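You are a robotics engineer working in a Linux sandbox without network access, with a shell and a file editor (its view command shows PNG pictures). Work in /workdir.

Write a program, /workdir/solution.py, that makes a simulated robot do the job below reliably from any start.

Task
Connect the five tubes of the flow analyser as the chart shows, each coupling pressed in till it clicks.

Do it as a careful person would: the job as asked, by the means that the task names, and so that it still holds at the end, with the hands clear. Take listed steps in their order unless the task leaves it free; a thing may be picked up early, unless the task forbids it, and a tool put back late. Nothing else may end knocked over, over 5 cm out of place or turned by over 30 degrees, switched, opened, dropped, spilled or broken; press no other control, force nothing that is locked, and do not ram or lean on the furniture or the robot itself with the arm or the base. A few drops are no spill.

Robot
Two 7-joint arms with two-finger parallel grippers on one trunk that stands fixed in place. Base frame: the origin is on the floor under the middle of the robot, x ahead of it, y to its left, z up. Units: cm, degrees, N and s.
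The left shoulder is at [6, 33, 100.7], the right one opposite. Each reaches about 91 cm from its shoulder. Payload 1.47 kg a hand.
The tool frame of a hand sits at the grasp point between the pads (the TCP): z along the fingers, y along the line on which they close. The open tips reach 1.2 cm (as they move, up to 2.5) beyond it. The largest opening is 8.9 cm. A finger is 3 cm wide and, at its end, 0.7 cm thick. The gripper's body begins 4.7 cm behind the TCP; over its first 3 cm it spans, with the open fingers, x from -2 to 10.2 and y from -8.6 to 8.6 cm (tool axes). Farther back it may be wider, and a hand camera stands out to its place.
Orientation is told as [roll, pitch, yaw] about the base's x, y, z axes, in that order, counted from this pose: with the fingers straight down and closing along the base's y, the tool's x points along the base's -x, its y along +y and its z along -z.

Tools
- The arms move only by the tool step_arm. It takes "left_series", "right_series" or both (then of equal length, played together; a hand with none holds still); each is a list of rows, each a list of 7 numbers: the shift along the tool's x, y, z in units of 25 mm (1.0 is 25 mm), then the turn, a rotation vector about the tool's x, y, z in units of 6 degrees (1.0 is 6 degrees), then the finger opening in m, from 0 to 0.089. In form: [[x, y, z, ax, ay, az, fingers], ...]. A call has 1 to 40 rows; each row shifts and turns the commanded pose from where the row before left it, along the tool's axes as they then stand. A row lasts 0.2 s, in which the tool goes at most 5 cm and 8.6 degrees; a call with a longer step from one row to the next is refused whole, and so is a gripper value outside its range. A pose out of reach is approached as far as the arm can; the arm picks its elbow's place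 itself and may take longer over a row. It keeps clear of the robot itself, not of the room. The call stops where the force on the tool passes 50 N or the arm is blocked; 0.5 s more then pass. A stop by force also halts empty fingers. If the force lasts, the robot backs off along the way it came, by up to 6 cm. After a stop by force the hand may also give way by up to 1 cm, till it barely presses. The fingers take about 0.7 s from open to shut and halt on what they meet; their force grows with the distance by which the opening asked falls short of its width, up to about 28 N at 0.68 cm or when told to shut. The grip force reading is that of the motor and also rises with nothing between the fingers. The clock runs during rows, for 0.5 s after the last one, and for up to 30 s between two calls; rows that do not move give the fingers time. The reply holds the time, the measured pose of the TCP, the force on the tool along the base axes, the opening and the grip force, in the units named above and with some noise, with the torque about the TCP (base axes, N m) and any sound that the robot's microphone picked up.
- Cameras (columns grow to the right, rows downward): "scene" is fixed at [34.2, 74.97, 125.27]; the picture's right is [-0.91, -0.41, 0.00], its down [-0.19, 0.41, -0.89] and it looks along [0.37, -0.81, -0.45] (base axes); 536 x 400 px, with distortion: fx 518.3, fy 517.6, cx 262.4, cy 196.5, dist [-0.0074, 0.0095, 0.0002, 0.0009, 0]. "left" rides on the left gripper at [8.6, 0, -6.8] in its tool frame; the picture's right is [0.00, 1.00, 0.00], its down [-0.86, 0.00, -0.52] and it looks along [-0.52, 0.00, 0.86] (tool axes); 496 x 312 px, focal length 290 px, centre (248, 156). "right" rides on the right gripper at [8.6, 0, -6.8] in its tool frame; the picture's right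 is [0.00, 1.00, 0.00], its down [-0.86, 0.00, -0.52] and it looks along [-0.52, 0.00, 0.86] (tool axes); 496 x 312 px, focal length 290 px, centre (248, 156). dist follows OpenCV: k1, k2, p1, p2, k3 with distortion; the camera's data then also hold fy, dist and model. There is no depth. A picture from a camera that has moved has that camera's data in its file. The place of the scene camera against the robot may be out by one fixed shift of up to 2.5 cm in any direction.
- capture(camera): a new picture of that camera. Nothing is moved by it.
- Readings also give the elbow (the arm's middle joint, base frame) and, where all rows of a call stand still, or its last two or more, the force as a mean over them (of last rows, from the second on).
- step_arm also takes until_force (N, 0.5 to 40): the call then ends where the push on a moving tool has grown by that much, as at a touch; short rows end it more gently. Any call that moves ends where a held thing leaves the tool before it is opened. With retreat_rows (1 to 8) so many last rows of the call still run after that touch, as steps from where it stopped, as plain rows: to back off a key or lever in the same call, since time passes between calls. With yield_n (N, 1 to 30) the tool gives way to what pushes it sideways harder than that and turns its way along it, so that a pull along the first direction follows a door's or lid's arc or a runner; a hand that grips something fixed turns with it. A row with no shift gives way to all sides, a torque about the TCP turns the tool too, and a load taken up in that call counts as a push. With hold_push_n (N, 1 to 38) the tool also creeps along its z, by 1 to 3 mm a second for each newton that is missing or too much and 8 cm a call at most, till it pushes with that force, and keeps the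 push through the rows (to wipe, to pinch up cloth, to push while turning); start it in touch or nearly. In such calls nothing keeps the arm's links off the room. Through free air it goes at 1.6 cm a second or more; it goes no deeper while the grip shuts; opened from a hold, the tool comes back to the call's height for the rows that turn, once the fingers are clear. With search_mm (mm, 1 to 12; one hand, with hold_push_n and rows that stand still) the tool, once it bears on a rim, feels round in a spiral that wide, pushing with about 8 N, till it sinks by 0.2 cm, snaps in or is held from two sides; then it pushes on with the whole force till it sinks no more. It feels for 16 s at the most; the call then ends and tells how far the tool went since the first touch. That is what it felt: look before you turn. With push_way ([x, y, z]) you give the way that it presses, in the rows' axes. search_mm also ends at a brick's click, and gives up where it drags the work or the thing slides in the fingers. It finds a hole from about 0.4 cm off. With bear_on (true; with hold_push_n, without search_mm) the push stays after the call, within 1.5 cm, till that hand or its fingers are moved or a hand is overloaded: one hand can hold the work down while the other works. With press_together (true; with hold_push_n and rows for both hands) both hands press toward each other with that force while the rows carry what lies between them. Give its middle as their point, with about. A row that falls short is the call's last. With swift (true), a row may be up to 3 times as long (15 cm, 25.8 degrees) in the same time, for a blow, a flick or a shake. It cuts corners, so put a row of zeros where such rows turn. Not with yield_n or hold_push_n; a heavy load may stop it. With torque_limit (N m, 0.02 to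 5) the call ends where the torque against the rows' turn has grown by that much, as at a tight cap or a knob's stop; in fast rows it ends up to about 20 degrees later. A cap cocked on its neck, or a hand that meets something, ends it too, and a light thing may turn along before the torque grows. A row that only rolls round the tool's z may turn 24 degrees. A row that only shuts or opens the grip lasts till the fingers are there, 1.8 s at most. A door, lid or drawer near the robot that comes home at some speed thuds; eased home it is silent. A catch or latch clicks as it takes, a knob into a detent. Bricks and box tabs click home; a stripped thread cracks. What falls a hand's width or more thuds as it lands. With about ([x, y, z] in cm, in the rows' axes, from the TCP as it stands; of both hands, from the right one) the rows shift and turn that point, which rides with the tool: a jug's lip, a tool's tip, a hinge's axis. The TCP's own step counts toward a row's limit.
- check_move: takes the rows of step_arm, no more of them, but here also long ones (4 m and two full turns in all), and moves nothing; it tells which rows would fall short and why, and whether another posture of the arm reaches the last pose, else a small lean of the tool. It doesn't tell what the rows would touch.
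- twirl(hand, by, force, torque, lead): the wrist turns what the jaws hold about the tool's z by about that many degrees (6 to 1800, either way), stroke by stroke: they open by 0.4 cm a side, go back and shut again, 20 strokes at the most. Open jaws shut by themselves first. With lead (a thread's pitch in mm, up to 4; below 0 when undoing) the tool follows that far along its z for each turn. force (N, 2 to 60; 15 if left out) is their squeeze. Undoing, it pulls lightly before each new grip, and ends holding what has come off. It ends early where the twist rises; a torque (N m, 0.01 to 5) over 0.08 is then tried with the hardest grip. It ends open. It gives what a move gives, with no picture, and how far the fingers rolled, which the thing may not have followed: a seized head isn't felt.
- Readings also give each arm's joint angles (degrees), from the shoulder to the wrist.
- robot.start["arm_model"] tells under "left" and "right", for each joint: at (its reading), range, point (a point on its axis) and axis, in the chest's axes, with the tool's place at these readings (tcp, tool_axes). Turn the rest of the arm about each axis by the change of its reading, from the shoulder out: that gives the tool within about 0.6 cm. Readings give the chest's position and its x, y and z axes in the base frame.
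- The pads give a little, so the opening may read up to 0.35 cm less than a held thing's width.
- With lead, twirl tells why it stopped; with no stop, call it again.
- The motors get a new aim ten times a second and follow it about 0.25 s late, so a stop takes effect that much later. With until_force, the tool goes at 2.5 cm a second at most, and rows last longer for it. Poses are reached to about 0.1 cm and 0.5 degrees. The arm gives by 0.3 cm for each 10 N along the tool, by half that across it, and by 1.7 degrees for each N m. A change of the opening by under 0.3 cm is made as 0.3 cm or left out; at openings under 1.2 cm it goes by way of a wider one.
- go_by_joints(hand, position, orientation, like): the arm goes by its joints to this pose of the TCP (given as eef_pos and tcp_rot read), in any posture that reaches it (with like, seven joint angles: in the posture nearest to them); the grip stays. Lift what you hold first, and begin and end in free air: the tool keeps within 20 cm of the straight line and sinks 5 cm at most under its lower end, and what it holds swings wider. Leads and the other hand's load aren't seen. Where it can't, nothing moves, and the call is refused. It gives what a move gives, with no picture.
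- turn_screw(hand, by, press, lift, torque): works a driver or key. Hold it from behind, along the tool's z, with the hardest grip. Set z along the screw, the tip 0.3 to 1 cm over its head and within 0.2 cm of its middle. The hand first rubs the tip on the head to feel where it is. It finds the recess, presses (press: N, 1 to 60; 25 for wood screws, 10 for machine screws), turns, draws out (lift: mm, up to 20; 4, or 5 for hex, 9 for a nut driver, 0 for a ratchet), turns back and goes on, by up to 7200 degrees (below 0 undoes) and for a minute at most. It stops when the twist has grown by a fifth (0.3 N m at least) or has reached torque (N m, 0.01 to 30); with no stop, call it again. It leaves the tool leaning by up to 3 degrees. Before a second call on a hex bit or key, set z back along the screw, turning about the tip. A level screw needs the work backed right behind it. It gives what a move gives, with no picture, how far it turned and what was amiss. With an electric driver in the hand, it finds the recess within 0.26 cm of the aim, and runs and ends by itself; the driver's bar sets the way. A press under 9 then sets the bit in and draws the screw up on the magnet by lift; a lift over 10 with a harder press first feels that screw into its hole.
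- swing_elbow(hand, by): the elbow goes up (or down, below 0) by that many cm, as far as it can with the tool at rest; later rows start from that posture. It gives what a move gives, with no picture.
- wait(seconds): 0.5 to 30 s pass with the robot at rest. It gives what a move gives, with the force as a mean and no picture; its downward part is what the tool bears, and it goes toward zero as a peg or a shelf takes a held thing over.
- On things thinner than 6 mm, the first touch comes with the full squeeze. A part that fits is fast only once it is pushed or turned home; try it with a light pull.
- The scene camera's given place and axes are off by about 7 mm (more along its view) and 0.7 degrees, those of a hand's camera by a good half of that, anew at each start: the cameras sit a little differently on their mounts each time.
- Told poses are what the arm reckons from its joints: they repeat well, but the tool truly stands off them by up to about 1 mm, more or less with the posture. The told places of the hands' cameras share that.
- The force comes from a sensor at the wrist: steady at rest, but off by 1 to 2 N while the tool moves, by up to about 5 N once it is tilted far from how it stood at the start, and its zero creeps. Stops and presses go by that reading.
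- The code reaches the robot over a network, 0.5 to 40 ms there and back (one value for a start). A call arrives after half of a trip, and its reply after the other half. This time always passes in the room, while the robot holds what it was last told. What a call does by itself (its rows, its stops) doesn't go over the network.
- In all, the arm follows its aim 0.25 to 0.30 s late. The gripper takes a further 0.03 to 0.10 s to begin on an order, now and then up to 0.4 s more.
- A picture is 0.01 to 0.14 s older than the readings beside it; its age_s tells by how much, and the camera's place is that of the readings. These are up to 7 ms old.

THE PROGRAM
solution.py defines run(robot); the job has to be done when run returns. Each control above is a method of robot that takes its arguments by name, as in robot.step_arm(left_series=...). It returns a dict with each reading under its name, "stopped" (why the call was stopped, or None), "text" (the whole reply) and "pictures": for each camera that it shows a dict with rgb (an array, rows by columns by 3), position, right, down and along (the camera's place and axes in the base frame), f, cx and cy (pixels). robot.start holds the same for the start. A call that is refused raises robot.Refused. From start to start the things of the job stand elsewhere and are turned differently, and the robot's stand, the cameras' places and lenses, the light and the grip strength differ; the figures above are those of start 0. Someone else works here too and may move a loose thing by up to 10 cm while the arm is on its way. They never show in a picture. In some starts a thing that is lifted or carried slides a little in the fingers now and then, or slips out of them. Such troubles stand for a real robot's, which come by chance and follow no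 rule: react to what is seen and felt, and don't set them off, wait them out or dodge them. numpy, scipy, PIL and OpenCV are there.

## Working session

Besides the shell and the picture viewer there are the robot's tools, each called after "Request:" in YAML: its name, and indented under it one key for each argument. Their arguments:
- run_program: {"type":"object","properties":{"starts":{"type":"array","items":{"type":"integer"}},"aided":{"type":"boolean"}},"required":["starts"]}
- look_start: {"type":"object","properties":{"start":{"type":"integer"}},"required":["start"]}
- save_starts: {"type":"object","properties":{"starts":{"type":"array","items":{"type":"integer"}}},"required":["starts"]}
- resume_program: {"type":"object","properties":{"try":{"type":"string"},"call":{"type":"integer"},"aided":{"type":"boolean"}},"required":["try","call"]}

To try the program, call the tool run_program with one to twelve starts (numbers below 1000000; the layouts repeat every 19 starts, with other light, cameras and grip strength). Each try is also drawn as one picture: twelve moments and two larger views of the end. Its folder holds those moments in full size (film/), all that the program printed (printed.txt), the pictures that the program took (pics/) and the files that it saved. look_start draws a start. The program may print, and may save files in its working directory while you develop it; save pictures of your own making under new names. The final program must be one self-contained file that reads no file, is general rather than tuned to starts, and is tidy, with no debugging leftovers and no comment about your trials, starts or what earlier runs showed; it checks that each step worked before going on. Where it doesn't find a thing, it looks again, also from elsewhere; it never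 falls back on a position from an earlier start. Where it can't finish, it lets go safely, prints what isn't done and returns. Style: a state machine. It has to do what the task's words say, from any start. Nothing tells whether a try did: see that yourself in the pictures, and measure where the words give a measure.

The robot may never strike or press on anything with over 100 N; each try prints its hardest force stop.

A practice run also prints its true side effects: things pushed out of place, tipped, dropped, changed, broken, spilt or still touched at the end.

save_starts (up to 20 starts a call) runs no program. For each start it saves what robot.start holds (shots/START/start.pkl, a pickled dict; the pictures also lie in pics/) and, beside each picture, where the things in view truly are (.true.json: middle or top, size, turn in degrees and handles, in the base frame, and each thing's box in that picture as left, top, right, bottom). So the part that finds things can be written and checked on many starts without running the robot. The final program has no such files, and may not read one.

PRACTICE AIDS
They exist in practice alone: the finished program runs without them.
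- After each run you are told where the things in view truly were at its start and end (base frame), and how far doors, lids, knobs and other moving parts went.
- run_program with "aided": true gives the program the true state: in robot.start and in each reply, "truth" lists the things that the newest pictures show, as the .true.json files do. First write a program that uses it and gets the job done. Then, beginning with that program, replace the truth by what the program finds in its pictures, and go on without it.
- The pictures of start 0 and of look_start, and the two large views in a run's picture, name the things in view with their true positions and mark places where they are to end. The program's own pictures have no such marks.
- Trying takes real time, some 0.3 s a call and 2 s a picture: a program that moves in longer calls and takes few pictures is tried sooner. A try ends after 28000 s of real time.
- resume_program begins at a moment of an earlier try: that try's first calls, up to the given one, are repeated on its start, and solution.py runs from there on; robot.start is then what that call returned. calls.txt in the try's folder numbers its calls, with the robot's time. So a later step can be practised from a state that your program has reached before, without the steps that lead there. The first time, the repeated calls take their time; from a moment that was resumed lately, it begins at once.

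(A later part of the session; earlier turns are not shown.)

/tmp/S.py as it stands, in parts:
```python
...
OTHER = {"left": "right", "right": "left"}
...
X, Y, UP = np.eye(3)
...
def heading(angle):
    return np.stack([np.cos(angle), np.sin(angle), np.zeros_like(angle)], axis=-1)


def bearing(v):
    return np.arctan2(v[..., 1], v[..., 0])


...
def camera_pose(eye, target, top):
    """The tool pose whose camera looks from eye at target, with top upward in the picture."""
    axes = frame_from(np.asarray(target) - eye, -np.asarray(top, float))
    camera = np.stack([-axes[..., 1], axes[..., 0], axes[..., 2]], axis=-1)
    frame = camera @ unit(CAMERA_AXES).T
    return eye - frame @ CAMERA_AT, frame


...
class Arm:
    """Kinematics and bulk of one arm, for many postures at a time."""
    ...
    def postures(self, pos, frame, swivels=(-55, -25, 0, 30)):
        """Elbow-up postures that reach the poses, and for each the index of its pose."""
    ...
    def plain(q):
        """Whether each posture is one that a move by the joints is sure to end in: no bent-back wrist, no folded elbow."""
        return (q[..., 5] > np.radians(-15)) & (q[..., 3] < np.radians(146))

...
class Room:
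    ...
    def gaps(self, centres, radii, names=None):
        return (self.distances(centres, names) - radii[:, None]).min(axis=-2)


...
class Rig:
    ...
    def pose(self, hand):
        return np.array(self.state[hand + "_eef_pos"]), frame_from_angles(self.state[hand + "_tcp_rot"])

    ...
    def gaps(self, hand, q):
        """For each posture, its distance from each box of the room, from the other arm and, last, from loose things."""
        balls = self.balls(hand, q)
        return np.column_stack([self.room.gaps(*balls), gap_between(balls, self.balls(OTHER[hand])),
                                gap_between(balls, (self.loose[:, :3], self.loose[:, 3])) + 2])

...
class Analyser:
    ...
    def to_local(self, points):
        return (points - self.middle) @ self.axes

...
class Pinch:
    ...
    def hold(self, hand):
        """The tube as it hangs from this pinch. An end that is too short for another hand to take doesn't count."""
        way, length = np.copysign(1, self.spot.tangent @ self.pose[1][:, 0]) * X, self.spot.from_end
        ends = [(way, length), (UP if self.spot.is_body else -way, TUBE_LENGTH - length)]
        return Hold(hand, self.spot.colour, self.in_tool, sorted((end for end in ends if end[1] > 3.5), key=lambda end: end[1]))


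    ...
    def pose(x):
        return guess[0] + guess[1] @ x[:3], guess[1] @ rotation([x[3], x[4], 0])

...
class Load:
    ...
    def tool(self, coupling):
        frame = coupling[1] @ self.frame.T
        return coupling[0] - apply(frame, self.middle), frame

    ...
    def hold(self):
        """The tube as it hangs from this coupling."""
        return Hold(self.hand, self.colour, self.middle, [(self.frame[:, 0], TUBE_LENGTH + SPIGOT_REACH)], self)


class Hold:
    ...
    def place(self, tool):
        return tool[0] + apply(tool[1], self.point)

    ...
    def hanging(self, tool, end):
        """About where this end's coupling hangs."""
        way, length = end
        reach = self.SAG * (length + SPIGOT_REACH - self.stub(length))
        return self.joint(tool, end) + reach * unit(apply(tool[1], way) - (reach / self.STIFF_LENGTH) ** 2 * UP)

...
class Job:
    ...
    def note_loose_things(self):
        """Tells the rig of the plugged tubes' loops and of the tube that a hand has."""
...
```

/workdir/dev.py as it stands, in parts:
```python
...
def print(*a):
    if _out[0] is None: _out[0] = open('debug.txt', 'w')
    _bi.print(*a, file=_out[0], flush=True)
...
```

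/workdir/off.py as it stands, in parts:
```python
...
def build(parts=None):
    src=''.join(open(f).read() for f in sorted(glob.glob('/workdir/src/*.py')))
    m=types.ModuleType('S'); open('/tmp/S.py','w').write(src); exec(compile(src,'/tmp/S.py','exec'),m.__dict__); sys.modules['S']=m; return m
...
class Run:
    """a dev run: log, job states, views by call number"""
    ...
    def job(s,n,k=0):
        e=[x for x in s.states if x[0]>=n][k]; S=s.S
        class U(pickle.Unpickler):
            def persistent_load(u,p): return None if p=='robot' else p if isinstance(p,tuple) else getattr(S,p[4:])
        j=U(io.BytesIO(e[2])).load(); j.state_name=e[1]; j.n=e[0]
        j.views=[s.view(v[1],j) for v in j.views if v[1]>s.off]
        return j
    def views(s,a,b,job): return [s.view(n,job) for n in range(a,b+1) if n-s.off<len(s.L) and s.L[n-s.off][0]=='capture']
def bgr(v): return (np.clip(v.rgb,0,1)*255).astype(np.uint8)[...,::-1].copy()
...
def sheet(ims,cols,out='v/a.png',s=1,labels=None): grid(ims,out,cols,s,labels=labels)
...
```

```bash
cd /workdir && ls runs | tail -8 && cat off.py && cat dbg.sh && ./dbg.sh 029_start124 | tail -40; cat dev.py | head -120
```

```text
027_start117
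027_start119
028_start121
028_start123
028_start124
029_start119
029_start123
029_start124
import pickle,glob,numpy as np,cv2,sys,importlib,types
from tools import grid
def build(parts=None):
    src=''.join(open(f).read() for f in sorted(glob.glob('/workdir/src/*.py')))
    m=types.ModuleType('S'); open('/tmp/S.py','w').write(src); exec(compile(src,'/tmp/S.py','exec'),m.__dict__); sys.modules['S']=m; return m
def readlog(d):
    out=[]
    with open(d+'/log.pkl','rb') as f:
        while True:
            try: out.append(pickle.load(f))
            except Exception: break
    return out
def rundir(s): return sorted(glob.glob('/workdir/runs/*_start%d'%s))[-1]
def shots(d):
    """list of (hand, picture, state, truth)"""
    L=readlog(d); st=L[0][2]; out=[]
    for name,kw,rep in L[1:]:
        if isinstance(rep,str): continue
        if name=='capture': out.append((kw['camera'],rep['pictures'][kw['camera']],st,rep.get('truth')))
        elif 'left_eef_pos' in rep: st=rep
    return L[0][2],out
SURVEY={s-38:sorted(glob.glob('/workdir/runs/01[345]_start%d'%s))[0] for s in range(38,57)}
def views_of(S,d):
    st,sh=shots(d); cams={h:S.Camera(h) for h in S.HANDS}; V=[]
    for h,p,s,t in sh:
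        v=S.View(p,cams[h],(np.array(s[h+'_eef_pos']),S.frame_from_angles(s[h+'_tcp_rot'])),s[h+'_gripper_width']); v.truth=t; v.raw=p['rgb']; v.state=s; V.append(v)
    return st,V
def calibrated(S,k):
    st,V=views_of(S,SURVEY[k]); m,t,mounts=pickle.load(open('/workdir/v/cal.pkl','rb'))[k]
    for v in V: v.camera.mount=mounts[v.camera.hand]; v.settle()
    return st,V,S.Analyser(m,t)
def ortho(v,A,u0,u1,v0,v1,w,ppc,ticks=0):
    U,W=np.meshgrid(np.arange(u1,u0,-1/ppc),np.arange(v1,v0,-1/ppc),indexing='ij')
    px=v.project(A.to_base(np.stack([U,W,np.full_like(U,w)],-1)))[0].astype(np.float32)
    im=cv2.remap((np.clip(v.rgb,0,1)*255).astype(np.uint8)[...,::-1].copy(),px,None,cv2.INTER_CUBIC)
    if ticks:
        for u in np.arange(np.ceil(u0/ticks)*ticks,u1,ticks):
            r=int((u1-u)*ppc); cv2.line(im,(0,r),(8,r),(0,255,255),1); cv2.putText(im,'%g'%u,(9,r+4),0,0.35,(0,255,255),1)
        for u in np.arange(np.ceil(v0/ticks)*ticks,v1,ticks):
            r=int((v1-u)*ppc); cv2.line(im,(r,0),(r,8),(0,255,255),1); cv2.putText(im,'%g'%u,(r-8,19),0,0.35,(0,255,255),1)
    return im
BGR=dict(zip(("red","orange","yellow","green","blue"),[(0,0,255),(0,140,255),(0,230,230),(0,220,0),(255,120,0)]))
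def room_of(S,V,A):
    R=S.Room(); A.furnish(R)
    c=S.read_chart(V[3]) or S.read_chart(V[8]) or (None,A.to_base([30,0,7.5]),0)
    S.put_chart(R,c[1],c[2]); return R
class Plan:
    """top view with a side view below"""
    def __init__(s,A,S,v0=-50,v1=48,ppc=10,u0=-17,u1=30,h=14):
        s.A,s.v1,s.ppc,s.u1,s.u0,s.h=A,v1,ppc,u1,u0,h; s.im=np.full((int((u1-u0+h)*ppc),int((v1-v0)*ppc),3),30,np.uint8)
        for n,(lo,hi) in S.FIXTURES.items():
            cv2.rectangle(s.im,s.top(lo),s.top(hi),(90,90,90),1)
            if n not in('table','wall'): cv2.rectangle(s.im,s.side(lo),s.side(hi),(70,70,70),1)
    def top(s,l): return int((s.v1-l[1])*s.ppc),int((s.u1-l[0])*s.ppc)
    def side(s,l): return int((s.v1-l[1])*s.ppc),int((s.u1-s.u0+s.h-6-l[2])*s.ppc)
    def dots(s,P,col,r=1,th=-1):
        for l in s.A.to_local(np.reshape(P,(-1,3))):
            cv2.circle(s.im,s.top(l),r,col,th); cv2.circle(s.im,s.side(l),r,col,th)
    def line(s,P,col,th=1):
        L=s.A.to_local(np.reshape(P,(-1,3)))
        for f in (s.top,s.side): cv2.polylines(s.im,[np.array([f(l) for l in L],np.int32)],False,col,th)
import io,os
np.set_printoptions(suppress=True,linewidth=200,precision=2)
class Run:
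    """a dev run: log, job states, views by call number"""
    def __init__(s,S,name):
        s.S=S; s.d=sorted(glob.glob('/workdir/runs/%s*'%name))[0]; s.L=readlog(s.d); s.states=[]
        with open(s.d+'/states.pkl','rb') as f:
            while True:
                try: s.states.append(pickle.load(f))
                except Exception: break
        s.off=s.states[0][0]
    def state_at(s,n):
        return next(r for _,_,r in s.L[n-s.off::-1] if not isinstance(r,str) and 'left_eef_pos' in r)
    def view(s,n,job):
        _,kw,rep=s.L[n-s.off]; h=kw['camera']; st=s.state_at(n); S=s.S
        v=S.View(rep['pictures'][h],job.rig.cameras[h],(np.array(st[h+'_eef_pos']),S.frame_from_angles(st[h+'_tcp_rot'])),st[h+'_gripper_width']); v.n=n; v.truth=rep.get('truth'); v.raw=rep['pictures'][h]['rgb']; return v
    def job(s,n,k=0):
        e=[x for x in s.states if x[0]>=n][k]; S=s.S
        class U(pickle.Unpickler):
            def persistent_load(u,p): return None if p=='robot' else p if isinstance(p,tuple) else getattr(S,p[4:])
        j=U(io.BytesIO(e[2])).load(); j.state_name=e[1]; j.n=e[0]
        j.views=[s.view(v[1],j) for v in j.views if v[1]>s.off]
        return j
    def views(s,a,b,job): return [s.view(n,job) for n in range(a,b+1) if n-s.off<len(s.L) and s.L[n-s.off][0]=='capture']
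def bgr(v): return (np.clip(v.rgb,0,1)*255).astype(np.uint8)[...,::-1].copy()
def crop(S,v,colour,at,cs=(),half=45,z=3,mask=True):
    c=v.project(np.array(at,float))[0]; M=np.array([[z,0,z*(half-c[0])],[0,z,z*(half-c[1])]]); size=(2*half*z,)*2
    im=cv2.warpAffine(bgr(v),M,size,flags=cv2.INTER_CUBIC)
    if mask:
        m=cv2.warpAffine(v.edges(colour).astype(np.float32),M,size,borderValue=9)<0
        cv2.drawContours(im,cv2.findContours(m.astype(np.uint8),cv2.RETR_LIST,cv2.CHAIN_APPROX_NONE)[0],-1,(255,0,255),1)
    P=lambda p:tuple(((v.project(p)[0]-c+half)*z).astype(int))
    for m,f in cs:
        for p,w in zip(*S.outline(m,f[:,2],v.eye)):
            if w>.5: cv2.circle(im,P(p),1,(255,255,0),-1)
        cv2.line(im,P(m+1.5*f[:,2]),P(m+2.75*f[:,2]),(0,255,0),1); cv2.line(im,P(m+.75*f[:,0]),P(m+2*f[:,0]),(255,255,255),1)
    return im
def case(S,f):
    c=types.SimpleNamespace(**pickle.load(open(f,'rb'))); c.name=os.path.basename(f)[:-4]; cams={h:S.Camera(h) for h in S.HANDS}
    for h in cams: cams[h].gains,cams[h].mount=c.cams[h]
    c.all=[]
    for n,h,p,st,t in c.raw:
        v=S.View(p,cams[h],(np.array(st[h+'_eef_pos']),S.frame_from_angles(st[h+'_tcp_rot'])),st[h+'_gripper_width']); v.n=n; v.truth=t; c.all.append(v)
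    c.views=c.all[:c.count]; c.A=S.Analyser(*c.A); c.room=S.Room(); c.room.boxes=c.boxes
    T=[t for v in c.views[::-1] for t in (v.truth or []) if t['name']==c.colour+' coupling']; c.true=[]
    for t in T:
        if all(S.norm(np.array(t['centre'])-u['centre'])>1 for u in c.true): c.true.append(t)
    return c
def sheet(ims,cols,out='v/a.png',s=1,labels=None): grid(ims,out,cols,s,labels=labels)
def traces(S,k):
    m,t,boxes,D=pickle.load(open('/workdir/v/traces%d.pkl'%(k%2),'rb'))[k]; A=S.Analyser(m,t); R=S.Room(); R.boxes=boxes; T={}
    for c,d in D.items(): T[c]=S.Tube.__new__(S.Tube); T[c].__dict__=d; T[c].course=T[c].balls()[:,:3]
    return A,R,T
#!/bin/bash
# dbg.sh RUN [from] [to] : compact debug output
grep -v -E "^ +fit|^== (calib|read_ch|find_an|present|let_go|trace|dangle|lift)|vs predicted|closed w|posture off|REFUSED" runs/$1/debug.txt | sed -E 's/step_arm stopped=//; s/the force on the tool changed by as much as was asked; *[a-z]* *[a-z]*//; s/heard=None//; s/ real[0-9]*//; s/it sank and bears again, or is held from two sides; the com*//; s/the [a-z]* tool went since the first touch/went/; s/ vs hang \[[^]]*\]//; s/ err \[[^]]*\] tilt [^ ]* yaw [^ ]*//; s/row [0-9]* \((.)[a-z]* hand\):/\1/; s/(\.[0-9])[0-9]+/\1/g; s/ in hand .* slant/ s/; s/ w 1\.. at .*//; s/ fingers \[[^]]*\]//; s/  */ /g; s/\[ /[/g; s/.(red|orange|yellow|green|blue).: //g; s/presentation ([0-9.inf]*) roll ([-0-9]*).*/P\1 r\2/; s/ pin \[[^]]* ([-0-9.]+) ?\] spigot \[[^]]* ([-0-9.]+) ?\]/ p\1 s\2/; s/ views / v/; s/ len / L/; s/\] t[0-9]+ [lr] /] /; s/heard=snap went.*/snap/; s/ \{\(.*//; s/ \[-?[0-9.]+ -?[0-9.]+ [0-9.]+ ?\]$//' | grep -v -E '^ \[[0-9]+\] *(=None)? *$' | cut -c1-190 | awk '/^==/{printf "\n%s",$0;next}{printf " |%s",$0}' | sed 's/^== //' | sed -n "${2:-1},${3:-999}p"

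survey [20] t25 | seated []
pinch [45] t52 | pinch orange right at [-1.0 -5.2 1.0] cost 2.2 from_end 7.6 tilt 0
inspect [56] t91 | at [2.5 -5.9 24.2 ] p-0.1 s0.5 L7.6 v4 | traced 87 | P4.4 r-20
inspect [76] t122 | at [2.6 -4.7 29.8] p-0.3 s0.5 L7.6 v4 | traced 104
take [89] t138 | port 9 left s 26- 
hand_over [98] t156
inspect [102] t171 |SETBACK no orange coupling is seen hanging from the left hand

# ======== DEV ========
import pickle as _pk, time as _time, sys as _sys, os as _os, traceback as _tb, builtins as _bi, copy as _copy, io as _io
np.set_printoptions(precision=2, suppress=True, linewidth=200)
_out = [None]
def print(*a):
    if _out[0] is None: _out[0] = open('debug.txt', 'w')
    _bi.print(*a, file=_out[0], flush=True)
class _Log:
    def __init__(self, robot, n=0):
        self.r = robot; self.start = robot.start; self.Refused = robot.Refused; self.n = n; self.t0 = _time.time()
        self.f = open('log.pkl', 'wb'); _pk.dump(('start', {}, robot.start), self.f); self.t = robot.start.get('t', 0); self.truth = None
    def __getattr__(self, name):
        fn = getattr(self.r, name)
        def call(**kw):
            self.n += 1
            try:
                rep = fn(**kw)
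            except self.Refused as e:
                _pk.dump((name, kw, 'REFUSED ' + str(e)), self.f); self.f.flush()
                print('   [%d] %s REFUSED %s' % (self.n, name, str(e)[:100])); raise
            _pk.dump((name, kw, rep), self.f); self.f.flush()
            self.t = rep.get('t', self.t); self.truth = rep.get('truth', self.truth)
            if name == 'go_by_joints':
                d = np.array(rep[kw['hand'] + '_joint angles']) - kw['like']
                if np.abs(d).max() > 12: print('   [%d] posture off' % self.n, d.round())
            if 'leant' in rep.get('text', ''): _bi.print('LEANT', self.n); print('   [%d] LEANT' % self.n)
            if rep.get('stopped') or rep.get('heard') or 'out of reach' in rep.get('text', ''):
                print('   [%d] t%.0f %s stopped=%s heard=%s %s' % (self.n, self.t, name, str(rep.get('stopped'))[11:90], rep.get('heard'), 'OUT OF REACH' if 'out of reach' in rep.get('text', '') else ''), rep.get('right the tool went', ''), *[l for l in rep.get('text', '').split('\n') if 'first touch' in l])
            return rep
        return call
class _P(_pk.Pickler):
    def persistent_id(self, o):
        if isinstance(o, _Log): return 'robot'
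        if isinstance(o, type) and globals().get(o.__name__) is o: return 'cls:' + o.__name__
        if isinstance(o, View): return ('view', o.n)
class _U(_pk.Unpickler):
    def persistent_load(self, p):
        if p == 'robot': return self.robot
        if isinstance(p, tuple): return p
        return globals()[p[4:]]
_look = Rig.look
def _look2(self, hand):
    v = _look(self, hand); v.n = self.robot.n; v.truth = self.robot.truth; return v
Rig.look = _look2
def _true(job, c):
    T = [t for t in (job.rig.robot.truth or []) if t['name'] == job_colour(job) + ' coupling']
    if not T: return ''
    t = min(T, key=lambda t: norm(np.array(t['centre']) - c[0]))
    mid = np.array(t['centre']) - 0.3 * c[1][:, 0] - 0.62 * c[1][:, 2]
    return 'err %s tilt %.0f/%s yaw %.0f/%s' % ((c[0] - mid) @ c[1], np.degrees(np.arccos(-c[1][2, 2])), t.get('tilt'), np.degrees(bearing(c[1][:, 1])) % 180, t.get('yaw'))
def job_colour(job): return (job.load or job.hold).colour
_fit = fit_body
def fit_body(views, colour, guess, spread, slack=1.5):
    c, s = _fit(views, colour, guess, spread, slack)
    if 0.2 < spread[0] < 1: print('     fit', s, 'moved', (c[0] - guess[0]) @ guess[1], np.degrees(turn_between(guess[1], c[1]) @ guess[1]).round())
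    return c, s
_meas = Load.measure
def _meas2(self, view, random, pressed):
    r = _meas(self, view, random, pressed); print('     slid %.2f' % r); return r
Load.measure = _meas2
_tl = Job.trace_lifted
def _tl2(self, views):
    _tl(self, views); print('     traced', len(self.lifted.points), *(('RIDER', self.rider.colour, len(self.rider.points), self.analyser.to_local(self.rider.points).mean(0)) if self.rider else ()))
Job.trace_lifted = _tl2
_cr = Job.catch_rider
def _cr2(self, hand):
    r = _cr(self, hand); print('     CAUGHT', r, self.rig.width(hand), self.analyser.to_local(self.rig.pose(hand)[0])); return r
Job.catch_rider = _cr2
_cv = Job.convey
def _cv2(self, hold, place):
    r = _cv(self, hold, place); print('     convey', hold.hand, np.round(place), r, self.analyser.to_local(hold.place(self.rig.pose(hold.hand))), 'w', self.rig.width(hold.hand)); return r
Job.convey = _cv2
_esc = Job.escort
def _esc2(self, *a):
    r = _esc(self, *a); print('     escort %.1f' % r[0]); return r
Job.escort = _esc2
_close = Job.close_on
def _close2(self, hand, p):
    print('     pinch', p.spot.colour, hand, 'at', self.analyser.to_local(p.spot.point), 'cost %.1f from_end %.1f tilt %.0f' % (p.cost, p.spot.from_end, np.degrees(np.arccos(-p.pose[1][2, 2]))), p.in_tool)
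    try: _close(self, hand, p)
    finally: print('     closed w', self.rig.width(hand), 'off', (self.rig.pose(hand)[0] - p.pose[0]) @ p.pose[1])
Job.close_on = _close2
_mb = Job.approaches
def _mb2(self, start, ways):
    r = _mb(self, start, ways)
    if len(ways) == 48: print('     approach %.1f' % r[3].min())
    return r
Job.approaches = _mb2
_cp = Job.clear_port
def _cp2(self, *a):
    print('     CLEAR'); _cp(self, *a)
Job.clear_port = _cp2
if 'stir' in _FAULTS:
    _dist = Tube.distance
    _plug = Job.plug
    def plug(self):
        port = self.port(self.port_of(self.load.colour, self.load.hand))
        self.clear_port(port, bearing(self.load.coupling(self.rig.pose(self.load.hand))[1][None, :, 0]), [])
        pos, frame = self.rig.pose(self.load.hand); self.rig.glide({self.load.hand: (pos + 2 * UP, frame)})
        return _plug(self)
    Job.plug = plug
if 'ry' in _FAULTS:
    _bu = Job.burden
    def _bu2(self, tube):
        return _bu(self, tube) - 30 * any(len(tube.rises_over(o)) > 1 for o in self.tubes.values() if o is not tube)
    Job.burden = _bu2
if 'half' in _FAULTS:
    _carry = Job.carry
    def carry(self):
        if len(self.seated) == 1 and not getattr(self, 'faulted', 0): self.faulted = 1; raise Setback('FAULT')
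        return _carry(self)
    Job.carry = carry
if 'drop' in _FAULTS:
    _dangle, _carry = Job.dangle, Job.carry
    def _fumble(self, hand):
        print('     FUMBLE'); self.rig.fingers(hand, 3.0); self.rig.still_rows(hand, 4); self.rig.fingers(hand, 0)
    def dangle(self):
        s = _dangle(self)
```

```bash
cd /workdir && cat > /tmp/x.py <<'E'
from off import *
S=build()
for name,n in (('029_start124',102),):
    R=Run(S,name); j=R.job(n)
    print(j.state_name,j.n)
    for k in range(n,n+14):
        if k-R.off<len(R.L):
            nm,kw,rep=R.L[k-R.off]; print(k,nm,kw.get('hand',kw.get('camera','')), rep[:80] if isinstance(rep,str) else (rep.get('left_eef_pos'),rep.get('right_eef_pos')))
    rig=j.rig; hold=j.hold; tool=rig.pose(hold.hand)
    print('hold',hold.hand,j.analyser.to_local(hold.place(tool)),'hang',j.analyser.to_local(hold.hanging(tool,hold.ends[0])),hold.ends, tool[1][:,2])
    print([t['centre'] for t in R.L[-1][2].get('truth',[]) if 'orange' in t['name']])
E
python3 - < /tmp/x.py; grep -n "SETBACK" runs/028_start123/debug.txt
```

```text
inspect 102
102 step_arm  ([62.03, -10.66, 118.91], [42.83, -29.29, 111.18])
103 step_arm  ([62.03, -10.65, 118.9], [42.83, -29.29, 111.18])
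104 go_by_joints right ([62.03, -10.64, 118.9], [37.23, -8.08, 112.88])
105 go_by_joints right ([62.02, -10.66, 118.9], [49.87, -15.22, 97.12])
106 go_by_joints right ([62.02, -10.66, 118.9], [43.67, 0.79, 105.42])
107 capture right (None, None)
108 capture left (None, None)
109 go_by_joints right ([62.03, -10.65, 118.89], [28.28, -22.04, 88.06])
110 go_by_joints right ([62.04, -10.62, 118.9], [33.83, 0.01, 83.19])
111 go_by_joints right ([62.02, -10.66, 118.89], [46.53, -20.16, 105.85])
112 capture right (None, None)
hold left [  0.34 -12.01  39.24] hang [-2.82 -8.54 12.13] [(array([-0.9 , -0.  , -0.44]), 31.35)] [ 0.42 -0.49 -0.76]
[[57.3, -8.8, 103.9], [57.9, -5.9, 91.6], [62.6, -11.4, 116.6]]
198:SETBACK the yellow tube slipped out of the left hand
324:SETBACK no red coupling is seen hanging from the right hand
429:SETBACK the red coupling doesn't click into port 4
505:SETBACK the red coupling slipped out of the right hand
```

```bash
cd /workdir && cat src/55_couplings.py
```

```text
# ---------------------------------------------------------------- couplings
# A coupling's pose is the middle of its body and a frame: z the way its pin points, x the way its spigot does.

GOOD_FIT = 0.72


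def outline(middle, axis, eye):
    """Points on the outline of a coupling's body as the eye sees it, and a weight for each."""
    along = ((eye - middle) * axis).sum(-1, keepdims=True)
    across = eye - middle - along * axis
    edge = np.arccos(np.minimum(1, BODY_RADIUS / (norm(across) + 1e-9)))[..., None]
    arc, ones = np.linspace(-0.9, 0.9, 10), np.ones(10)
    flank = np.minimum(1, edge / 0.8) * ones
    angles, levels, weights = [], [], []
    for end in (-1, 1):
        facing = end * along > BODY_HALF
        angles += [np.where(facing, np.pi + arc * (np.pi - edge), arc * edge), end * edge * ones]
        levels += [end * ones, arc]
        weights += [np.where(facing, 1, flank), flank]
    angles, levels, weights = (np.concatenate(part, axis=-1) for part in (angles, levels, weights))
    first, axis = unit(across)[..., None, :], axis[..., None, :]
    rim = np.cos(angles)[..., None] * first + np.sin(angles)[..., None] * np.cross(axis, first)
    return middle[..., None, :] + BODY_HALF * levels[:, None] * axis + BODY_RADIUS * rim, weights


def misfits(view, colour, middle, axis, slack=0.0):
    """How many pixels the points of the body's outline lie outside the colour's edge, and a weight for each."""
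    points, weights = outline(middle, axis, view.eye)
    pixels = view.project(points)[0] + slack
    return view.sample(view.edges(colour), pixels), weights * view.shows(pixels) * (1 - view.sample(view.fingers, pixels))


def fit_body(views, colour, guess, spread, slack=1.5):
    """The pose near the guess whose outline fits the views, as the last one places it; and the share that fits in each.

    spread tells how far off the guess may be: along its x, y and z, and round its x and y.
    Each view may be off by a pixel or two, the last one by slack.
    """
    spread = np.concatenate([spread, np.full(2 * len(views) - 2, 1.5), [slack, slack]])

    def pose(x):
        return guess[0] + guess[1] @ x[:3], guess[1] @ rotation([x[3], x[4], 0])

    def measure(x):
        middle, frame = pose(x)
        return np.array([misfits(v, colour, middle, frame[:, 2], s) for v, s in zip(views, x[5:].reshape(-1, 2))]).swapaxes(0, 1)

    def errors(x, weights, scale):
        off = measure(x)[0] / scale
        return np.concatenate([(0.7 * weights * np.sign(off) * np.sqrt(np.log1p(off ** 2))).ravel(), x / spread])

    x, steps = np.zeros(len(spread)), np.array(list(itertools.product(np.linspace(-1.5, 1.5, 13), repeat=2)))
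    off, weights = misfits(views[-1], colour, guess[0], guess[1][:, 2], slack * steps[:, None])
    x[-2:] = slack * steps[np.argmin(0.5 * (weights * np.log1p(off ** 2 / 4)).sum(axis=1) + norm(steps) ** 2)]
    for scale in (2.5, 1.0):
        x = least_squares(errors, x, args=(measure(x)[1], scale), x_scale=spread, max_nfev=15, ftol=1e-3).x
    (middle, frame), (off, weights), last = pose(x), measure(x), views[-1]
    whole = np.array([outline(middle, frame[:, 2], view.eye)[1].sum() for view in views])
    leeway = np.array([[max(1.3, 0.07 * view.focal / norm(middle - view.eye))] for view in views])
    shares = (weights * (np.abs(off) < leeway)).sum(axis=1) / np.maximum(weights.sum(axis=1), 0.7 * whole)
    return (middle + last.axes[:, :2] @ x[-2:] * last.project(middle)[1] / last.focal, frame), shares


def meets_body(eye, rays, middle, axis, margin=0.0):
    """How far each unit ray from the eye goes till it meets the body (infinite if it misses), and whether it meets a face."""
    start = eye - middle
    height, climb = (start * axis).sum(-1), (rays * axis).sum(-1) + 1e-9
    a, b = 1 - climb ** 2 + 1e-9, (start * rays).sum(-1) - height * climb
    spread = b ** 2 - a * ((start ** 2).sum(-1) - height ** 2 - (BODY_RADIUS + margin) ** 2)
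    root, half = np.sqrt(np.maximum(spread, 0)), (BODY_HALF + margin) / np.abs(climb)
    wall, face = (-b - root) / a, -height / climb - half
    enters, leaves = np.maximum(wall, face), np.minimum((root - b) / a, half - height / climb)
    return np.where((spread > 0) & (enters < leaves), enters, np.inf), face > wall


def stub_evidence(view, colour, coupling, roots, ways, pale, coloured=()):
    """How well the view shows stubs that stick out of the body from these roots: pale at some distances, coloured at others."""
    middle, axis = coupling[0], coupling[1][:, 2]
    tint = view.tint(colour)
    typical = np.median(view.sample(tint, view.project(middle + np.linspace(-1.2, 1.2, 9)[:, None] * axis)[0]))
    points = roots[:, None] + ways[:, None] * np.array([*pale, *coloured])[:, None]
    rays, distance = unit(points - view.eye), norm(points - view.eye)
    across = unit(np.cross(rays, ways[:, None]))[..., None, :] * np.array([-0.52, -0.15, 0, 0.15, 0.52])[:, None]
    pixels = view.project(points[..., None, :] + across)[0]
    hue, grey = np.minimum(1, view.sample(tint, pixels) / max(typical, 0.2)), view.sample(view.grey, pixels)
    inner, outer = (meets_body(view.eye, rays, middle, axis, margin)[0] for margin in (-0.08, 0.1))
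    shown = view.shows(pixels[..., 2, :]) * (1 - view.sample(view.fingers, pixels[..., 2, :]))
    in_front, clear = np.isfinite(inner) & (inner > distance), np.isinf(outer)
    hole = np.interp(hue[..., ::4].max(axis=-1) - hue[..., 1:4].min(axis=-1), [0.1, 0.5], [-0.7, 2])
    contrast = np.abs(grey[..., 1:4, None] - grey[..., None, ::4]).min(axis=-1).max(axis=-1) / grey.mean(axis=-1)
    stub = np.interp(contrast, [0.03, 0.2], [-0.6, 0.8]) - 1.2 * np.clip(2 * hue[..., 2] - 0.8, 0, 1)
    tube = np.interp(hue[..., 1:4].max(axis=-1), [0.25, 0.65], [-1.3, 1.3])
    evidence = shown * np.where(np.arange(points.shape[1]) < len(pale), in_front * hole + clear * stub, clear * tube)
    return evidence.sum(axis=1) / len(pale)


def oriented(views, colour, coupling):
    """The coupling's pose, turned so that its pin and its spigot are where the views show them; and how sure that is."""
    turns = about(UP, np.linspace(-np.pi, np.pi, 72, endpoint=False))
    frames = coupling[1] @ np.concatenate([turns, about(X, np.pi) @ turns])
    pins, ways = frames[:, :, 2], frames[:, :, 0]
    score = 0.3 * ways[:, 2]
    for view in views:
        seen, (share,) = fit_body([view], colour, coupling, [0.15, 0.15, 0.15, 0.01, 0.01])
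        pin = stub_evidence(view, colour, seen, seen[0] + BODY_HALF * pins, pins, (0.15, 0.4, 0.65, 0.9))
        spigot = stub_evidence(view, colour, seen, seen[0] - SPIGOT_OFFSET * pins, ways, (0.87, 1.03, 1.2), (1.5, 1.7))
        score += np.interp(share, [0.2, 0.6], [0, 1]) * (pin + spigot)
    score = ndimage.uniform_filter1d(score.reshape(2, -1), 3, mode="wrap").ravel()
    best = frames[score.argmax()]
    rivals = (pins @ best[:, 2] < 0) | (ways @ best[:, 0] < 0.75)
    return (coupling[0], best), score.max() - score[rivals].max()


def best_body(views, colour, seeds):
    """The body near these points that matches the views best, and the share of its outline that fits in each."""
    random, patches = np.random.default_rng(0), []
    for view in views:
        rays = unit(seeds.mean(axis=0) + random.uniform(-2.4, 2.4, (600, 3)) - view.eye)
        pixels, _ = view.project(view.eye + rays)
        inside = -view.sample(view.edges(colour), pixels) * norm(seeds[0] - view.eye) / view.focal
        patches.append(rays[view.shows(pixels) & (inside > 0.33)][:30])

    def mismatch(middles, axes):
        """Low if the outlines follow the colour's edge and leave none of its thick patches uncovered."""
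        cost = 0.0
        for view, rays in zip(views, patches):
            off, weights = misfits(view, colour, middles, axes)
            off *= norm(middles - view.eye)[:, None] / view.focal
            cost += (weights * np.interp(off, [-0.4, 0, 0.4], [0, -1, 0.7])).sum(axis=1)
            cost += 0.8 * np.isinf(meets_body(view.eye, rays, middles[:, None], axes[:, None], -0.15)[0]).sum(axis=1)
        return cost

    middles, axes = random.choice(seeds, 1500) + random.normal(0, 0.15, (1500, 3)), unit(random.normal(0, 1, (1500, 3)))
    for spread in (0.25, 0.15):
        best = np.repeat(np.argsort(mismatch(middles, axes))[:40], 20)
        middles, axes = (part[best] + random.normal(0, spread, (800, 3)) for part in (middles, axes))
        axes = unit(axes)
    cost, fits = mismatch(middles, axes), []
    while len(fits) < 2 and cost.min() < np.inf and not any(np.all(shares > GOOD_FIT) for _, shares in fits):
        best = cost.argmin()
        cost[(np.abs(axes @ axes[best]) > 0.9) & (norm(middles - middles[best]) < 0.8)] = np.inf
        fits.append(fit_body(views, colour, (middles[best], frame_from(axes[best], UP)), [1, 1, 1, 0.5, 0.5]))
    return min(fits, key=lambda fit: mismatch(fit[0][0][None], fit[0][1][None, :, 2]) - 20 * fit[1].sum())


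def find_couplings(views, colour, low, high):
    """The couplings of this colour that the views show between two corners.

    Each comes with how sure its orientation is, and with its support: about the number of views that show all its outline.
    """
    grid = np.stack(np.meshgrid(*(np.arange(a, b, 0.45) for a, b in zip(low, high))), axis=-1).reshape(-1, 3)
    score, solid = np.zeros(len(grid)), np.zeros(len(grid))
    for view in views:
        pixels, distance = view.project(grid)
        inside = -view.sample(view.edges(colour), pixels) * distance / view.focal
        shown = view.shows(pixels) & (view.sample(view.blind(colour), pixels) < 0.5)
        score += np.interp(inside, [-0.3, 0.3, 0.65, 1.0, 1.5], [-0.6, 0, 1, 1, 0]) * shown
        solid += shown & (inside > 0.4) & (inside < 1.3)
        hopeful = score > -0.7
        grid, score, solid = grid[hopeful], score[hopeful], solid[hopeful]
    grid, score = (part[(solid >= 2) & (score > 0.8)] for part in (grid, score))
    found = []
    for _ in range(4):
        if not len(grid):
            break
        apart = norm(grid - grid[score.argmax()])
        coupling, shares = best_body(views, colour, grid[(apart < 1.7) & (score > 0.6 * score.max())])
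        spent = apart < 1.2
        if np.sort(shares)[-2] > 0.5 and shares.sum() > 1.25:
            found.append((*oriented(views, colour, coupling), shares.sum()))
            spent |= norm(grid - coupling[0]) < 2.2
        grid, score = grid[~spent], score[~spent]
    return found


def shows_coupling(views, colour, place):
    """Whether two or more of the views show something of this colour and as thick as a coupling at this place."""
    depths = [-v.sample(v.edges(colour), pixels) * distance / v.focal * v.shows(pixels)
              for v in views for pixels, distance in [v.project(place[None])]]
    return np.sum(np.array(depths) > 0.35) >= 2


def grip_pose(coupling, slant, turn):
    """The tool pose that holds a coupling by its top end, with its spigot in the gap between the fingers.

    The fingers slant from its axis toward the side of the hand's camera; turn is 0 where the spigot is on that side too.
    """
    middle, frame = coupling
    fingers = frame @ about(UP, turn) @ about(Y, slant)
    tips = middle + (1 - np.abs(np.sin(slant)))[..., None] * frame[..., 2]
    return tips - apply(fingers, FINGER_TIP * UP - np.multiply.outer(np.clip(2 * slant, -0.5, 0.5), X)), fingers


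def snagging(tools, ends):
    """A cost for each series of tool poses in which a tube from the fingers to these ends is swept across the hand's camera."""
    x, y, z = np.moveaxis(np.einsum("...i,...ij->...j", ends - tools[0], tools[1]), -1, 0)
    crosses = (y[:, 1:] * y[:, :-1] < 0) & (x[:, 1:] > 0)
    return (crosses * np.interp(np.arctan2(FINGER_TIP - z, x)[:, 1:], [0.25, 0.7], [0, 15])).sum(axis=1)


def upright(port, height, ways):
    """The poses of a coupling with its pin's tip this high over the port and its spigot heading these ways."""
    return np.tile(port + (height + TIP_OFFSET) * UP, (len(ways), 1)), frame_from(-UP, heading(ways))


class Load:
    """A coupling in a hand, with its pose in the tool frame."""

    def __init__(self, hand, colour, tool, coupling):
        self.hand, self.colour = hand, colour
        self.middle = (coupling[0] - tool[0]) @ tool[1] * [1, 0, 1]
        self.frame = frame_from(coupling[1][:, 2] @ tool[1] * [1, 0, 1], coupling[1][:, 0] @ tool[1])

    def coupling(self, tool):
        return tool[0] + tool[1] @ self.middle, tool[1] @ self.frame

    def tool(self, coupling):
        frame = coupling[1] @ self.frame.T
        return coupling[0] - apply(frame, self.middle), frame

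    def measure(self, view, random, pressed):
        """Corrects the pose by a view of this hand's camera, if the body has slid, or a press may have turned it."""
        eye, count = (view.eye - view.tool[0]) @ view.tool[1], 3000
        sights = (self.middle - eye) @ about(Y, np.linspace(-0.27, 0.27, 120))
        rays = unit(sights[:, None] + np.outer([-0.6, -0.48, -0.36, 0.36, 0.48, 0.6], Y)).reshape(-1, 3)
        tint = view.sample(view.tint(self.colour), view.project(view.eye + rays @ view.tool[1].T)[0])
        coloured = np.interp(tint / max(0.3, np.percentile(tint, 90)), [0.25, 0.5], [0, 1])
        slides = random.normal(0, 1, (count, 3)) * random.choice([0.15, 0.3, 0.5], (count, 1))
        lean = self.frame[0, 2]
        turns = pressed * lean * np.maximum(0, random.uniform(np.interp(abs(lean), [0.68, 0.78], [-1, -0.1]), 0.55, count))
        frames = about(Y, 0.25 * slides[:, 1] + turns) @ self.frame
        middles = self.middle + slides * [1, 0, 1] + 0.8 * (frames[:, :, 2] - self.frame[:, 2])
        distance, face = meets_body(eye, rays, middles[:, None], frames[:, None, :, 2])
        score = (np.isfinite(distance) * (coloured - np.where(face, 0.5, 1.2) * (1 - coloured))).sum(axis=1)
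        weights = np.exp((score - score.max()) / 9)
        slide = weights @ middles / weights.sum() - self.middle
        if pressed or norm(slide) > 0.5:
            self.middle, self.frame = self.middle + slide, frame_from(weights @ frames[:, :, 2], self.frame[:, 0])
        return norm(slide)

    def hold(self):
        """The tube as it hangs from this coupling."""
        return Hold(self.hand, self.colour, self.middle, [(self.frame[:, 0], TUBE_LENGTH + SPIGOT_REACH)], self)


class Hold:
    """A tube that hangs from a hand, which pinches it or holds one of its couplings, the load.

    Each free end is taken for a stiff arm on a springy joint just outside the fingers, which its coupling's weight bends.
    """

    STIFF_LENGTH, SAG = 6.0, 0.9

    def __init__(self, hand, colour, point, ends, load=None):
        """point is where the tube is held, and ends has the way and the length of each free end, in the tool frame."""
        self.hand, self.colour, self.point, self.ends, self.load = hand, colour, point, ends, load

    @property
    def longest(self):
        return max(length for _, length in self.ends)

    def place(self, tool):
        return tool[0] + apply(tool[1], self.point)

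    @staticmethod
    def stub(length):
        return np.interp(length, [4, 14], [2.0, 3.5])

    def joint(self, tool, end):
        way, length = end
        return self.place(tool) + self.stub(length) * apply(tool[1], way)

    def hanging(self, tool, end):
        """About where this end's coupling hangs."""
        way, length = end
        reach = self.SAG * (length + SPIGOT_REACH - self.stub(length))
        return self.joint(tool, end) + reach * unit(apply(tool[1], way) - (reach / self.STIFF_LENGTH) ** 2 * UP)

    def strands(self, tool):
        """Points along the free ends."""
        lines = [np.linspace(self.joint(tool, end), self.hanging(tool, end), 10, axis=-2) for end in self.ends]
        return np.concatenate(lines, axis=-2)

    def swung(self, coupling, start, goals):
        """Where the first end's coupling comes to hang as the hand goes from start to each goal."""
        end, turn = self.ends[0], goals[1] @ start[1].T
        arm = coupling[0] - self.joint(start, end)
        droop, way = (norm(arm) / self.STIFF_LENGTH) ** 2, unit(arm)
        stretch = droop * -way[2] + np.sqrt(max(0, 1 - droop ** 2 * (1 - way[2] ** 2)))
        trust = np.interp(droop, [0.8, 2.5], [1, 0])
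        unloaded = unit(trust * unit(stretch * way + droop * UP) + (1 - trust) * start[1] @ end[0])
        before, after = unit(unloaded - droop * UP), unit(turn @ unloaded - droop * UP)
        turn = tipping(turn @ unloaded, after) @ turn @ tipping(before, unloaded)
        return self.joint(goals, end) + turn @ arm, turn @ coupling[1]
```

```bash
cd /workdir && cat fake.py | head -80; cat > /tmp/x.py <<'E'
from off import *
S=build()
from S import *
for name,ns in (('029_start124',[102]),('028_start123',None)):
    R=Run(S,name)
    if ns is None:
        import re
        txt=open(R.d+'/debug.txt').read().split('\n')
        i=[k for k,l in enumerate(txt) if 'no red coupling' in l][0]
        print('\n'.join(txt[i-6:i+1]))
        ns=[int(re.search(r'\[(\d+)\]',[l for l in txt[:i] if l.startswith('== inspect')][-1]).group(1))]
    for n in ns:
        j=R.job(n); print(j.state_name,j.n)
        for k in range(n,n+22):
            if k-R.off<len(R.L):
                nm,kw,rep=R.L[k-R.off]; print(k,nm,kw.get('hand',kw.get('camera','')), rep[:80] if isinstance(rep,str) else (rep.get('left_eef_pos'),rep.get('right_eef_pos')))
        rig=j.rig; hold=j.hold; tool=rig.pose(hold.hand); hand=OTHER[hold.hand]
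        j.note_loose_things()
        target=hold.hanging(tool,hold.ends[0]); print('target',target)
        for distance in (33.5,30,27,24,21):
          for span in (1.1,1.6):
            count=400; rnd=np.random.default_rng(1)
            rise=rnd.uniform(0.05,0.9,count)[:,None]; sides=bearing(rig.arms[hand].shoulder-target)+rnd.uniform(-span,span,count)
            ways=np.cos(rise)*heading(sides)+np.sin(rise)*UP; eyes=target+distance*ways
            pf=0.25*rnd.choice([-1,1],(count,1))*heading(sides+np.pi/2)-0.05*UP
            q,index=rig.arms[hand].postures(*camera_pose(eyes,target+distance*pf,UP))
            gap=rig.gaps(hand,q).min(axis=1)
            print(distance,span,len(q),len(set(index)),'fit',((gap>rig.MARGIN)&Arm.plain(q)).sum(), 'gapok',(gap>rig.MARGIN).sum())
E
python3 - < /tmp/x.py
```

```text
"""kinematic dry run of the planners: python3 fake.py layouts..."""
from off import *
import time,traceback
S=build(); np.set_printoptions(suppress=True,linewidth=200,precision=1)
class Fake:
    class Refused(Exception): pass
    def __init__(s,st):
        s.start=dict(st); s.st=dict(st); s.t=0; s.arms=S.Rig(s).arms; s.q={h:np.radians(st[h+'_joint angles']) for h in S.HANDS}; s.shut=lambda h:0; s.mingap=99
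    def reply(s,**k):
        for h in S.HANDS:
            p,f,_,_=s.arms[h].forward(s.q[h][None]); s.st[h+'_eef_pos']=p[0].tolist(); s.st[h+'_tcp_rot']=S.angles_from_frame(f[0]).tolist(); s.st[h+'_joint angles']=np.degrees(s.q[h]).tolist()
        return {**s.st,'stopped':None,'text':'','heard':None,'t':s.t,**k}
    def go_by_joints(s,hand,like,**k):
        if like[5]<-20: print('   J6',round(like[5]))
        s.q[hand]=np.radians(like); s.t+=2.3; return s.reply()
    def step_arm(s,**k):
        text=''; dt=0
        for h in S.HANDS:
            rows=k.get(h+'_series')
            if not rows: continue
            p,f,_,_=s.arms[h].forward(s.q[h][None]); d=0.5
            for r in rows:
                assert S.norm(np.array(r[:3]))<=2 and S.norm(np.array(r[3:6]))<=1.43,r
                p=p+f[0]@r[:3]*2.5; f=f@S.rotation(np.radians(6)*np.array(r[3:6])); d+=max(0.2,S.norm(np.array(r[:3])) if 'until_force' in k else 0)
                q,ok=s.arms[h].inverse(p,f,s.q[h][None],5); s.q[h]=q[0]
                if not ok[0]: text='out of reach'; print('   OUT OF REACH',h); break
            s.st[h+'_gripper_width']=s.shut(h) if r[6]==0 else r[6]*100; dt=max(dt,d)
        s.t+=dt
        return s.reply(text=text,heard='snap' if 'search_mm' in k else None)
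class Dummy:
    def __init__(s,rig,h): s.tool=rig.pose(h); s.eye=s.tool[0]+s.tool[1]@S.CAMERA_AT; s.axes=s.tool[1]@S.CAMERA_AXES
S.Rig.look=lambda s,h:Dummy(s,h)
S.Pinch.offset=lambda s,v:np.zeros(3); S.Load.measure=lambda s,*v,**k:0; S.Analyser.offset=lambda s,v:np.zeros(3)
S.fit_body=lambda v,c,g,s,slack=0:(g,[1]); S.pin_evidence=lambda *a:1; S.oriented=lambda v,c,k:(k,5)
HOOK=None; RIDE=float(os.environ.get('RIDE',0))
def emptied(t):
    E=S.Tube.__new__(S.Tube); E.course=E.points=E.body_points=np.zeros((0,3)); E.bodies=[]; E.colour=t.colour; return E
def trial(k,seed=0,verbose=1):
    st,V,A=calibrated(S,k); r=Fake(st); job=S.Job(r); rig=job.rig; job.analyser=A; rig.room.boxes.update(room_of(S,V,A).boxes); rnd=np.random.default_rng(seed)
    job.chart=dict(red=(0,3),yellow=(1,4),blue=(2,5),green=(6,7),orange=(8,9)); W=[V[i] for i in (0,1,4,5,6,9,10,11)]
    T=traces(S,k)[2]; E=S.Tube.__new__(S.Tube); E.points=E.body_points=np.zeros((0,3)); E.bodies=[]; E.colour='red'; 
    def trace_lifted(views):
        h=job.hold; tool=rig.pose(h.hand); job.lifted=emptied(E); job.rider=None
        if cur[0]=='screen':
            job.lifted.points=h.strands(tool)
            if job.screenings==1 and rnd.uniform()<RIDE:
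                job.rider=emptied(E); top=h.hanging(tool,h.ends[-1]); d=S.heading(np.array(rnd.uniform(0,6.3))); z=np.arange(0.5,13,0.3)[:,None]
                job.rider.points=np.vstack([top-z*S.UP+s*d*np.minimum(1.5,z) for s in(-1,1)]); o.append('RIDER')
    job.trace_lifted=trace_lifted
    _cv=job.convey
    def convey(h,p):
        r=_cv(h,p); o.append('cv%s%s%s'%(h.hand[0],A.to_local(h.place(rig.pose(h.hand))).round().astype(int).tolist(),'' if r else 'FAIL')); return r
    job.convey=convey
    def survey():
        if len(job.seated)==10: return job.finish
        n=[job.look(h,*p) for h in S.HANDS for p in job.SURVEY]
        if not job.seated and verbose: print('  eyes',[None if v is None else A.to_local(v.eye).round().astype(int).tolist() for v in n])
        job.tubes={c:t if job.open_ports(c) else emptied(t) for c,t in T.items()}; job.note_loose_things(); return job.pinch
    job.survey=survey
    rest={}
    def truth():
        h=job.hold; end=h.ends[0]; tool=rig.pose(h.hand); key=(id(h),end[1]); keep.append(h)
        if key not in rest:
            side,L=end; d=S.unit(side+rnd.normal(0,0.3,3))
            pin=S.about(d,np.array(rnd.choice([-1,1])*np.pi/2+rnd.normal(0,0.5 if L<9 else 3)))@S.UP
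            f=S.frame_from(pin-(pin@d)*d,-d); f=S.rotation(rnd.normal(0,0.3,3))@f
            rest[key]=d,f,(L+1.35-h.stub(L))*rnd.uniform(0.8,1),rnd.uniform(4.8,7.5)
        d,f,reach,ell=rest[key]; d=tool[1]@d; l=S.unit(d-(reach/ell)**2*S.UP)
        return h.joint(tool,end)+reach*l,S.tipping(d,l)@tool[1]@f
    keep=[]
    S.find_couplings=lambda *a:[(truth(),5,3)]
    costs=[]; _p=job.presentation
    def pres(s):
        r=_p(s); costs.extend([stay[0],r[0]]); return r
    stay=[0]; _t=job.takes
    def takes(c,h,s,x):
        r=_t(c,h,s,x)
        if len(s)==150: stay[0]=r[0].min()
        return r
    job.takes=takes
inspect 102
102 step_arm  ([62.03, -10.66, 118.91], [42.83, -29.29, 111.18])
103 step_arm  ([62.03, -10.65, 118.9], [42.83, -29.29, 111.18])
104 go_by_joints right ([62.03, -10.64, 118.9], [37.23, -8.08, 112.88])
105 go_by_joints right ([62.02, -10.66, 118.9], [49.87, -15.22, 97.12])
106 go_by_joints right ([62.02, -10.66, 118.9], [43.67, 0.79, 105.42])
107 capture right (None, None)
108 capture left (None, None)
109 go_by_joints right ([62.03, -10.65, 118.89], [28.28, -22.04, 88.06])
110 go_by_joints right ([62.04, -10.62, 118.9], [33.83, 0.01, 83.19])
111 go_by_joints right ([62.02, -10.66, 118.89], [46.53, -20.16, 105.85])
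112 capture right (None, None)
target [59.55 -8.01 90.18]
33.5 1.1 1305 360 fit 0 gapok 39
33.5 1.6 1258 347 fit 2 gapok 28
30 1.1 1328 373 fit 5 gapok 61
30 1.6 1314 360 fit 6 gapok 47
27 1.1 1303 377 fit 23 gapok 91
27 1.6 1311 364 fit 30 gapok 80
24 1.1 1295 385 fit 81 gapok 200
24 1.6 1316 375 fit 75 gapok 152
21 1.1 1275 387 fit 164 gapok 325
21 1.6 1316 381 fit 122 gapok 215
== dangle [625] t1276 real4541
== inspect [626] t1283 real4566
   [633] posture off [-14.  -0.  14.   0.   0.  -0.   0.]
   [636] go_by_joints REFUSED it found no way there; nothing moved
   [638] go_by_joints REFUSED it found no way there; nothing moved
   [640] go_by_joints REFUSED it found no way there; nothing moved
SETBACK no red coupling is seen hanging from the right hand
inspect 626
626 step_arm  ([41.04, 29.21, 111.97], [66.0, 2.51, 127.09])
627 step_arm  ([41.04, 29.21, 111.97], [65.99, 2.5, 127.09])
628 go_by_joints left ([52.18, 18.95, 113.91], [65.99, 2.5, 127.09])
629 capture left (None, None)
630 go_by_joints left ([60.11, 28.27, 102.5], [66.0, 2.51, 127.13])
631 capture left (None, None)
632 capture right (None, None)
633 go_by_joints left ([31.08, 17.1, 93.89], [65.99, 2.5, 127.12])
634 go_by_joints left ([43.97, 5.84, 119.53], [66.0, 2.5, 127.12])
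635 capture left (None, None)
636 go_by_joints left REFUSED it found no way there; nothing moved
637 go_by_joints left ([42.14, 21.29, 97.51], [66.0, 2.51, 127.13])
638 go_by_joints left REFUSED it found no way there; nothing moved
639 go_by_joints left ([43.69, 21.63, 95.74], [66.0, 2.51, 127.13])
640 go_by_joints left REFUSED it found no way there; nothing moved
641 go_by_joints left ([45.18, 22.18, 92.95], [65.99, 2.51, 127.12])
642 go_by_joints left ([45.56, 21.34, 88.16], [65.99, 2.51, 127.13])
643 capture left (None, None)
644 go_by_joints left ([52.67, 37.25, 109.78], [66.0, 2.53, 127.13])
645 go_by_joints left ([51.09, 19.99, 124.1], [66.0, 2.46, 127.13])
646 capture left (None, None)
647 go_by_joints left ([63.18, 22.78, 113.7], [66.01, 2.48, 127.12])
target [62.95  4.83 98.22]
33.5 1.1 1466 385 fit 337 gapok 707
33.5 1.6 1297 337 fit 222 gapok 478
30 1.1 1449 382 fit 360 gapok 742
30 1.6 1322 348 fit 244 gapok 505
27 1.1 1427 379 fit 452 gapok 806
27 1.6 1335 352 fit 317 gapok 566
24 1.1 1406 380 fit 554 gapok 875
24 1.6 1338 356 fit 418 gapok 619
21 1.1 1399 384 fit 705 gapok 940
21 1.6 1362 364 fit 499 gapok 654
```

```bash
cd /workdir && cat > /tmp/x.py <<'E'
from off import *
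S=build()
from S import *
R=Run(S,'028_start123'); j=R.job(626)
V=R.views(626,652,j); print([v.n for v in V])
hold=j.hold; rig=j.rig; tool=rig.pose(hold.hand); guess=hold.hanging(tool,hold.ends[0]); print(guess,hold.ends,hold.place(tool))
for v in V: print(v.n,[t['centre'] for t in (v.truth or []) if t['name']=='red coupling'])
sheet([bgr(v) for v in V],3,'v/a.png',1,labels=[str(v.n) for v in V])
E
python3 - < /tmp/x.py; ./dbg.sh 028_start123 | grep -n -B12 "no red coupling"
```

```text
[629, 631, 632, 635, 643, 646, 648]
[62.95  4.83 98.22] [(array([-1.  , -0.03,  0.04]), 31.35)] [ 66.89   3.33 126.18]
629 [[68.3, 0.5, 124.8], [66.9, 3.9, 125.5]]
631 [[68.3, 0.5, 124.8], [66.9, 3.9, 125.6]]
632 [[68.3, 0.5, 124.8], [66.9, 3.9, 125.6]]
635 [[68.3, 0.5, 124.8], [66.9, 3.9, 125.6]]
643 [[68.3, 0.5, 124.8], [66.9, 3.9, 125.6]]
646 [[68.3, 0.5, 124.8], [66.9, 3.8, 125.6]]
648 [[68.3, 0.5, 124.8], [66.9, 3.9, 125.6]]
63-leave [525] t1072
64-carry [529] t1083 | approach 0.8
65-plug [530] t1090 | slid 0.1 | [534] snap |The yellow coupling has clicked into port 2. | port 2 left s 3- way 8
66-leave [534] t1099
67-survey [537] t1107 | seated [2, 3, 5, 6, 7, 8, 9, 10]
68-pinch [556] t1132 | pinch red left at [11.6 31.0 -4.0] cost 1.9 from_end 9.6 tilt 32
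69-inspect [568] t1171 | at [-3.7 7.1 23.6] p0.0 s0.9 L9.6 v4 | traced 112 | P6.6 r76
70-inspect [580] t1199 | at [-5.9 3.0 24.2] p-0.2 s0.9 L9.6 v3 | traced 0 | P8.2 r163
71-inspect [587] t1215 | at [1.4 0.2 23. ] p-0.1 s0.9 L9.6 v6 | traced 50 | P4.4 r-99
72-inspect [604] t1241 | at [3.3 7.3 25.5] p-0.3 s0.9 L9.6 v4 | traced 49
73-take [611] t1248 | port 4 right s -2- 
74-hand_over [619] t1264
75:inspect [626] t1283 |SETBACK no red coupling is seen hanging from the right hand
```

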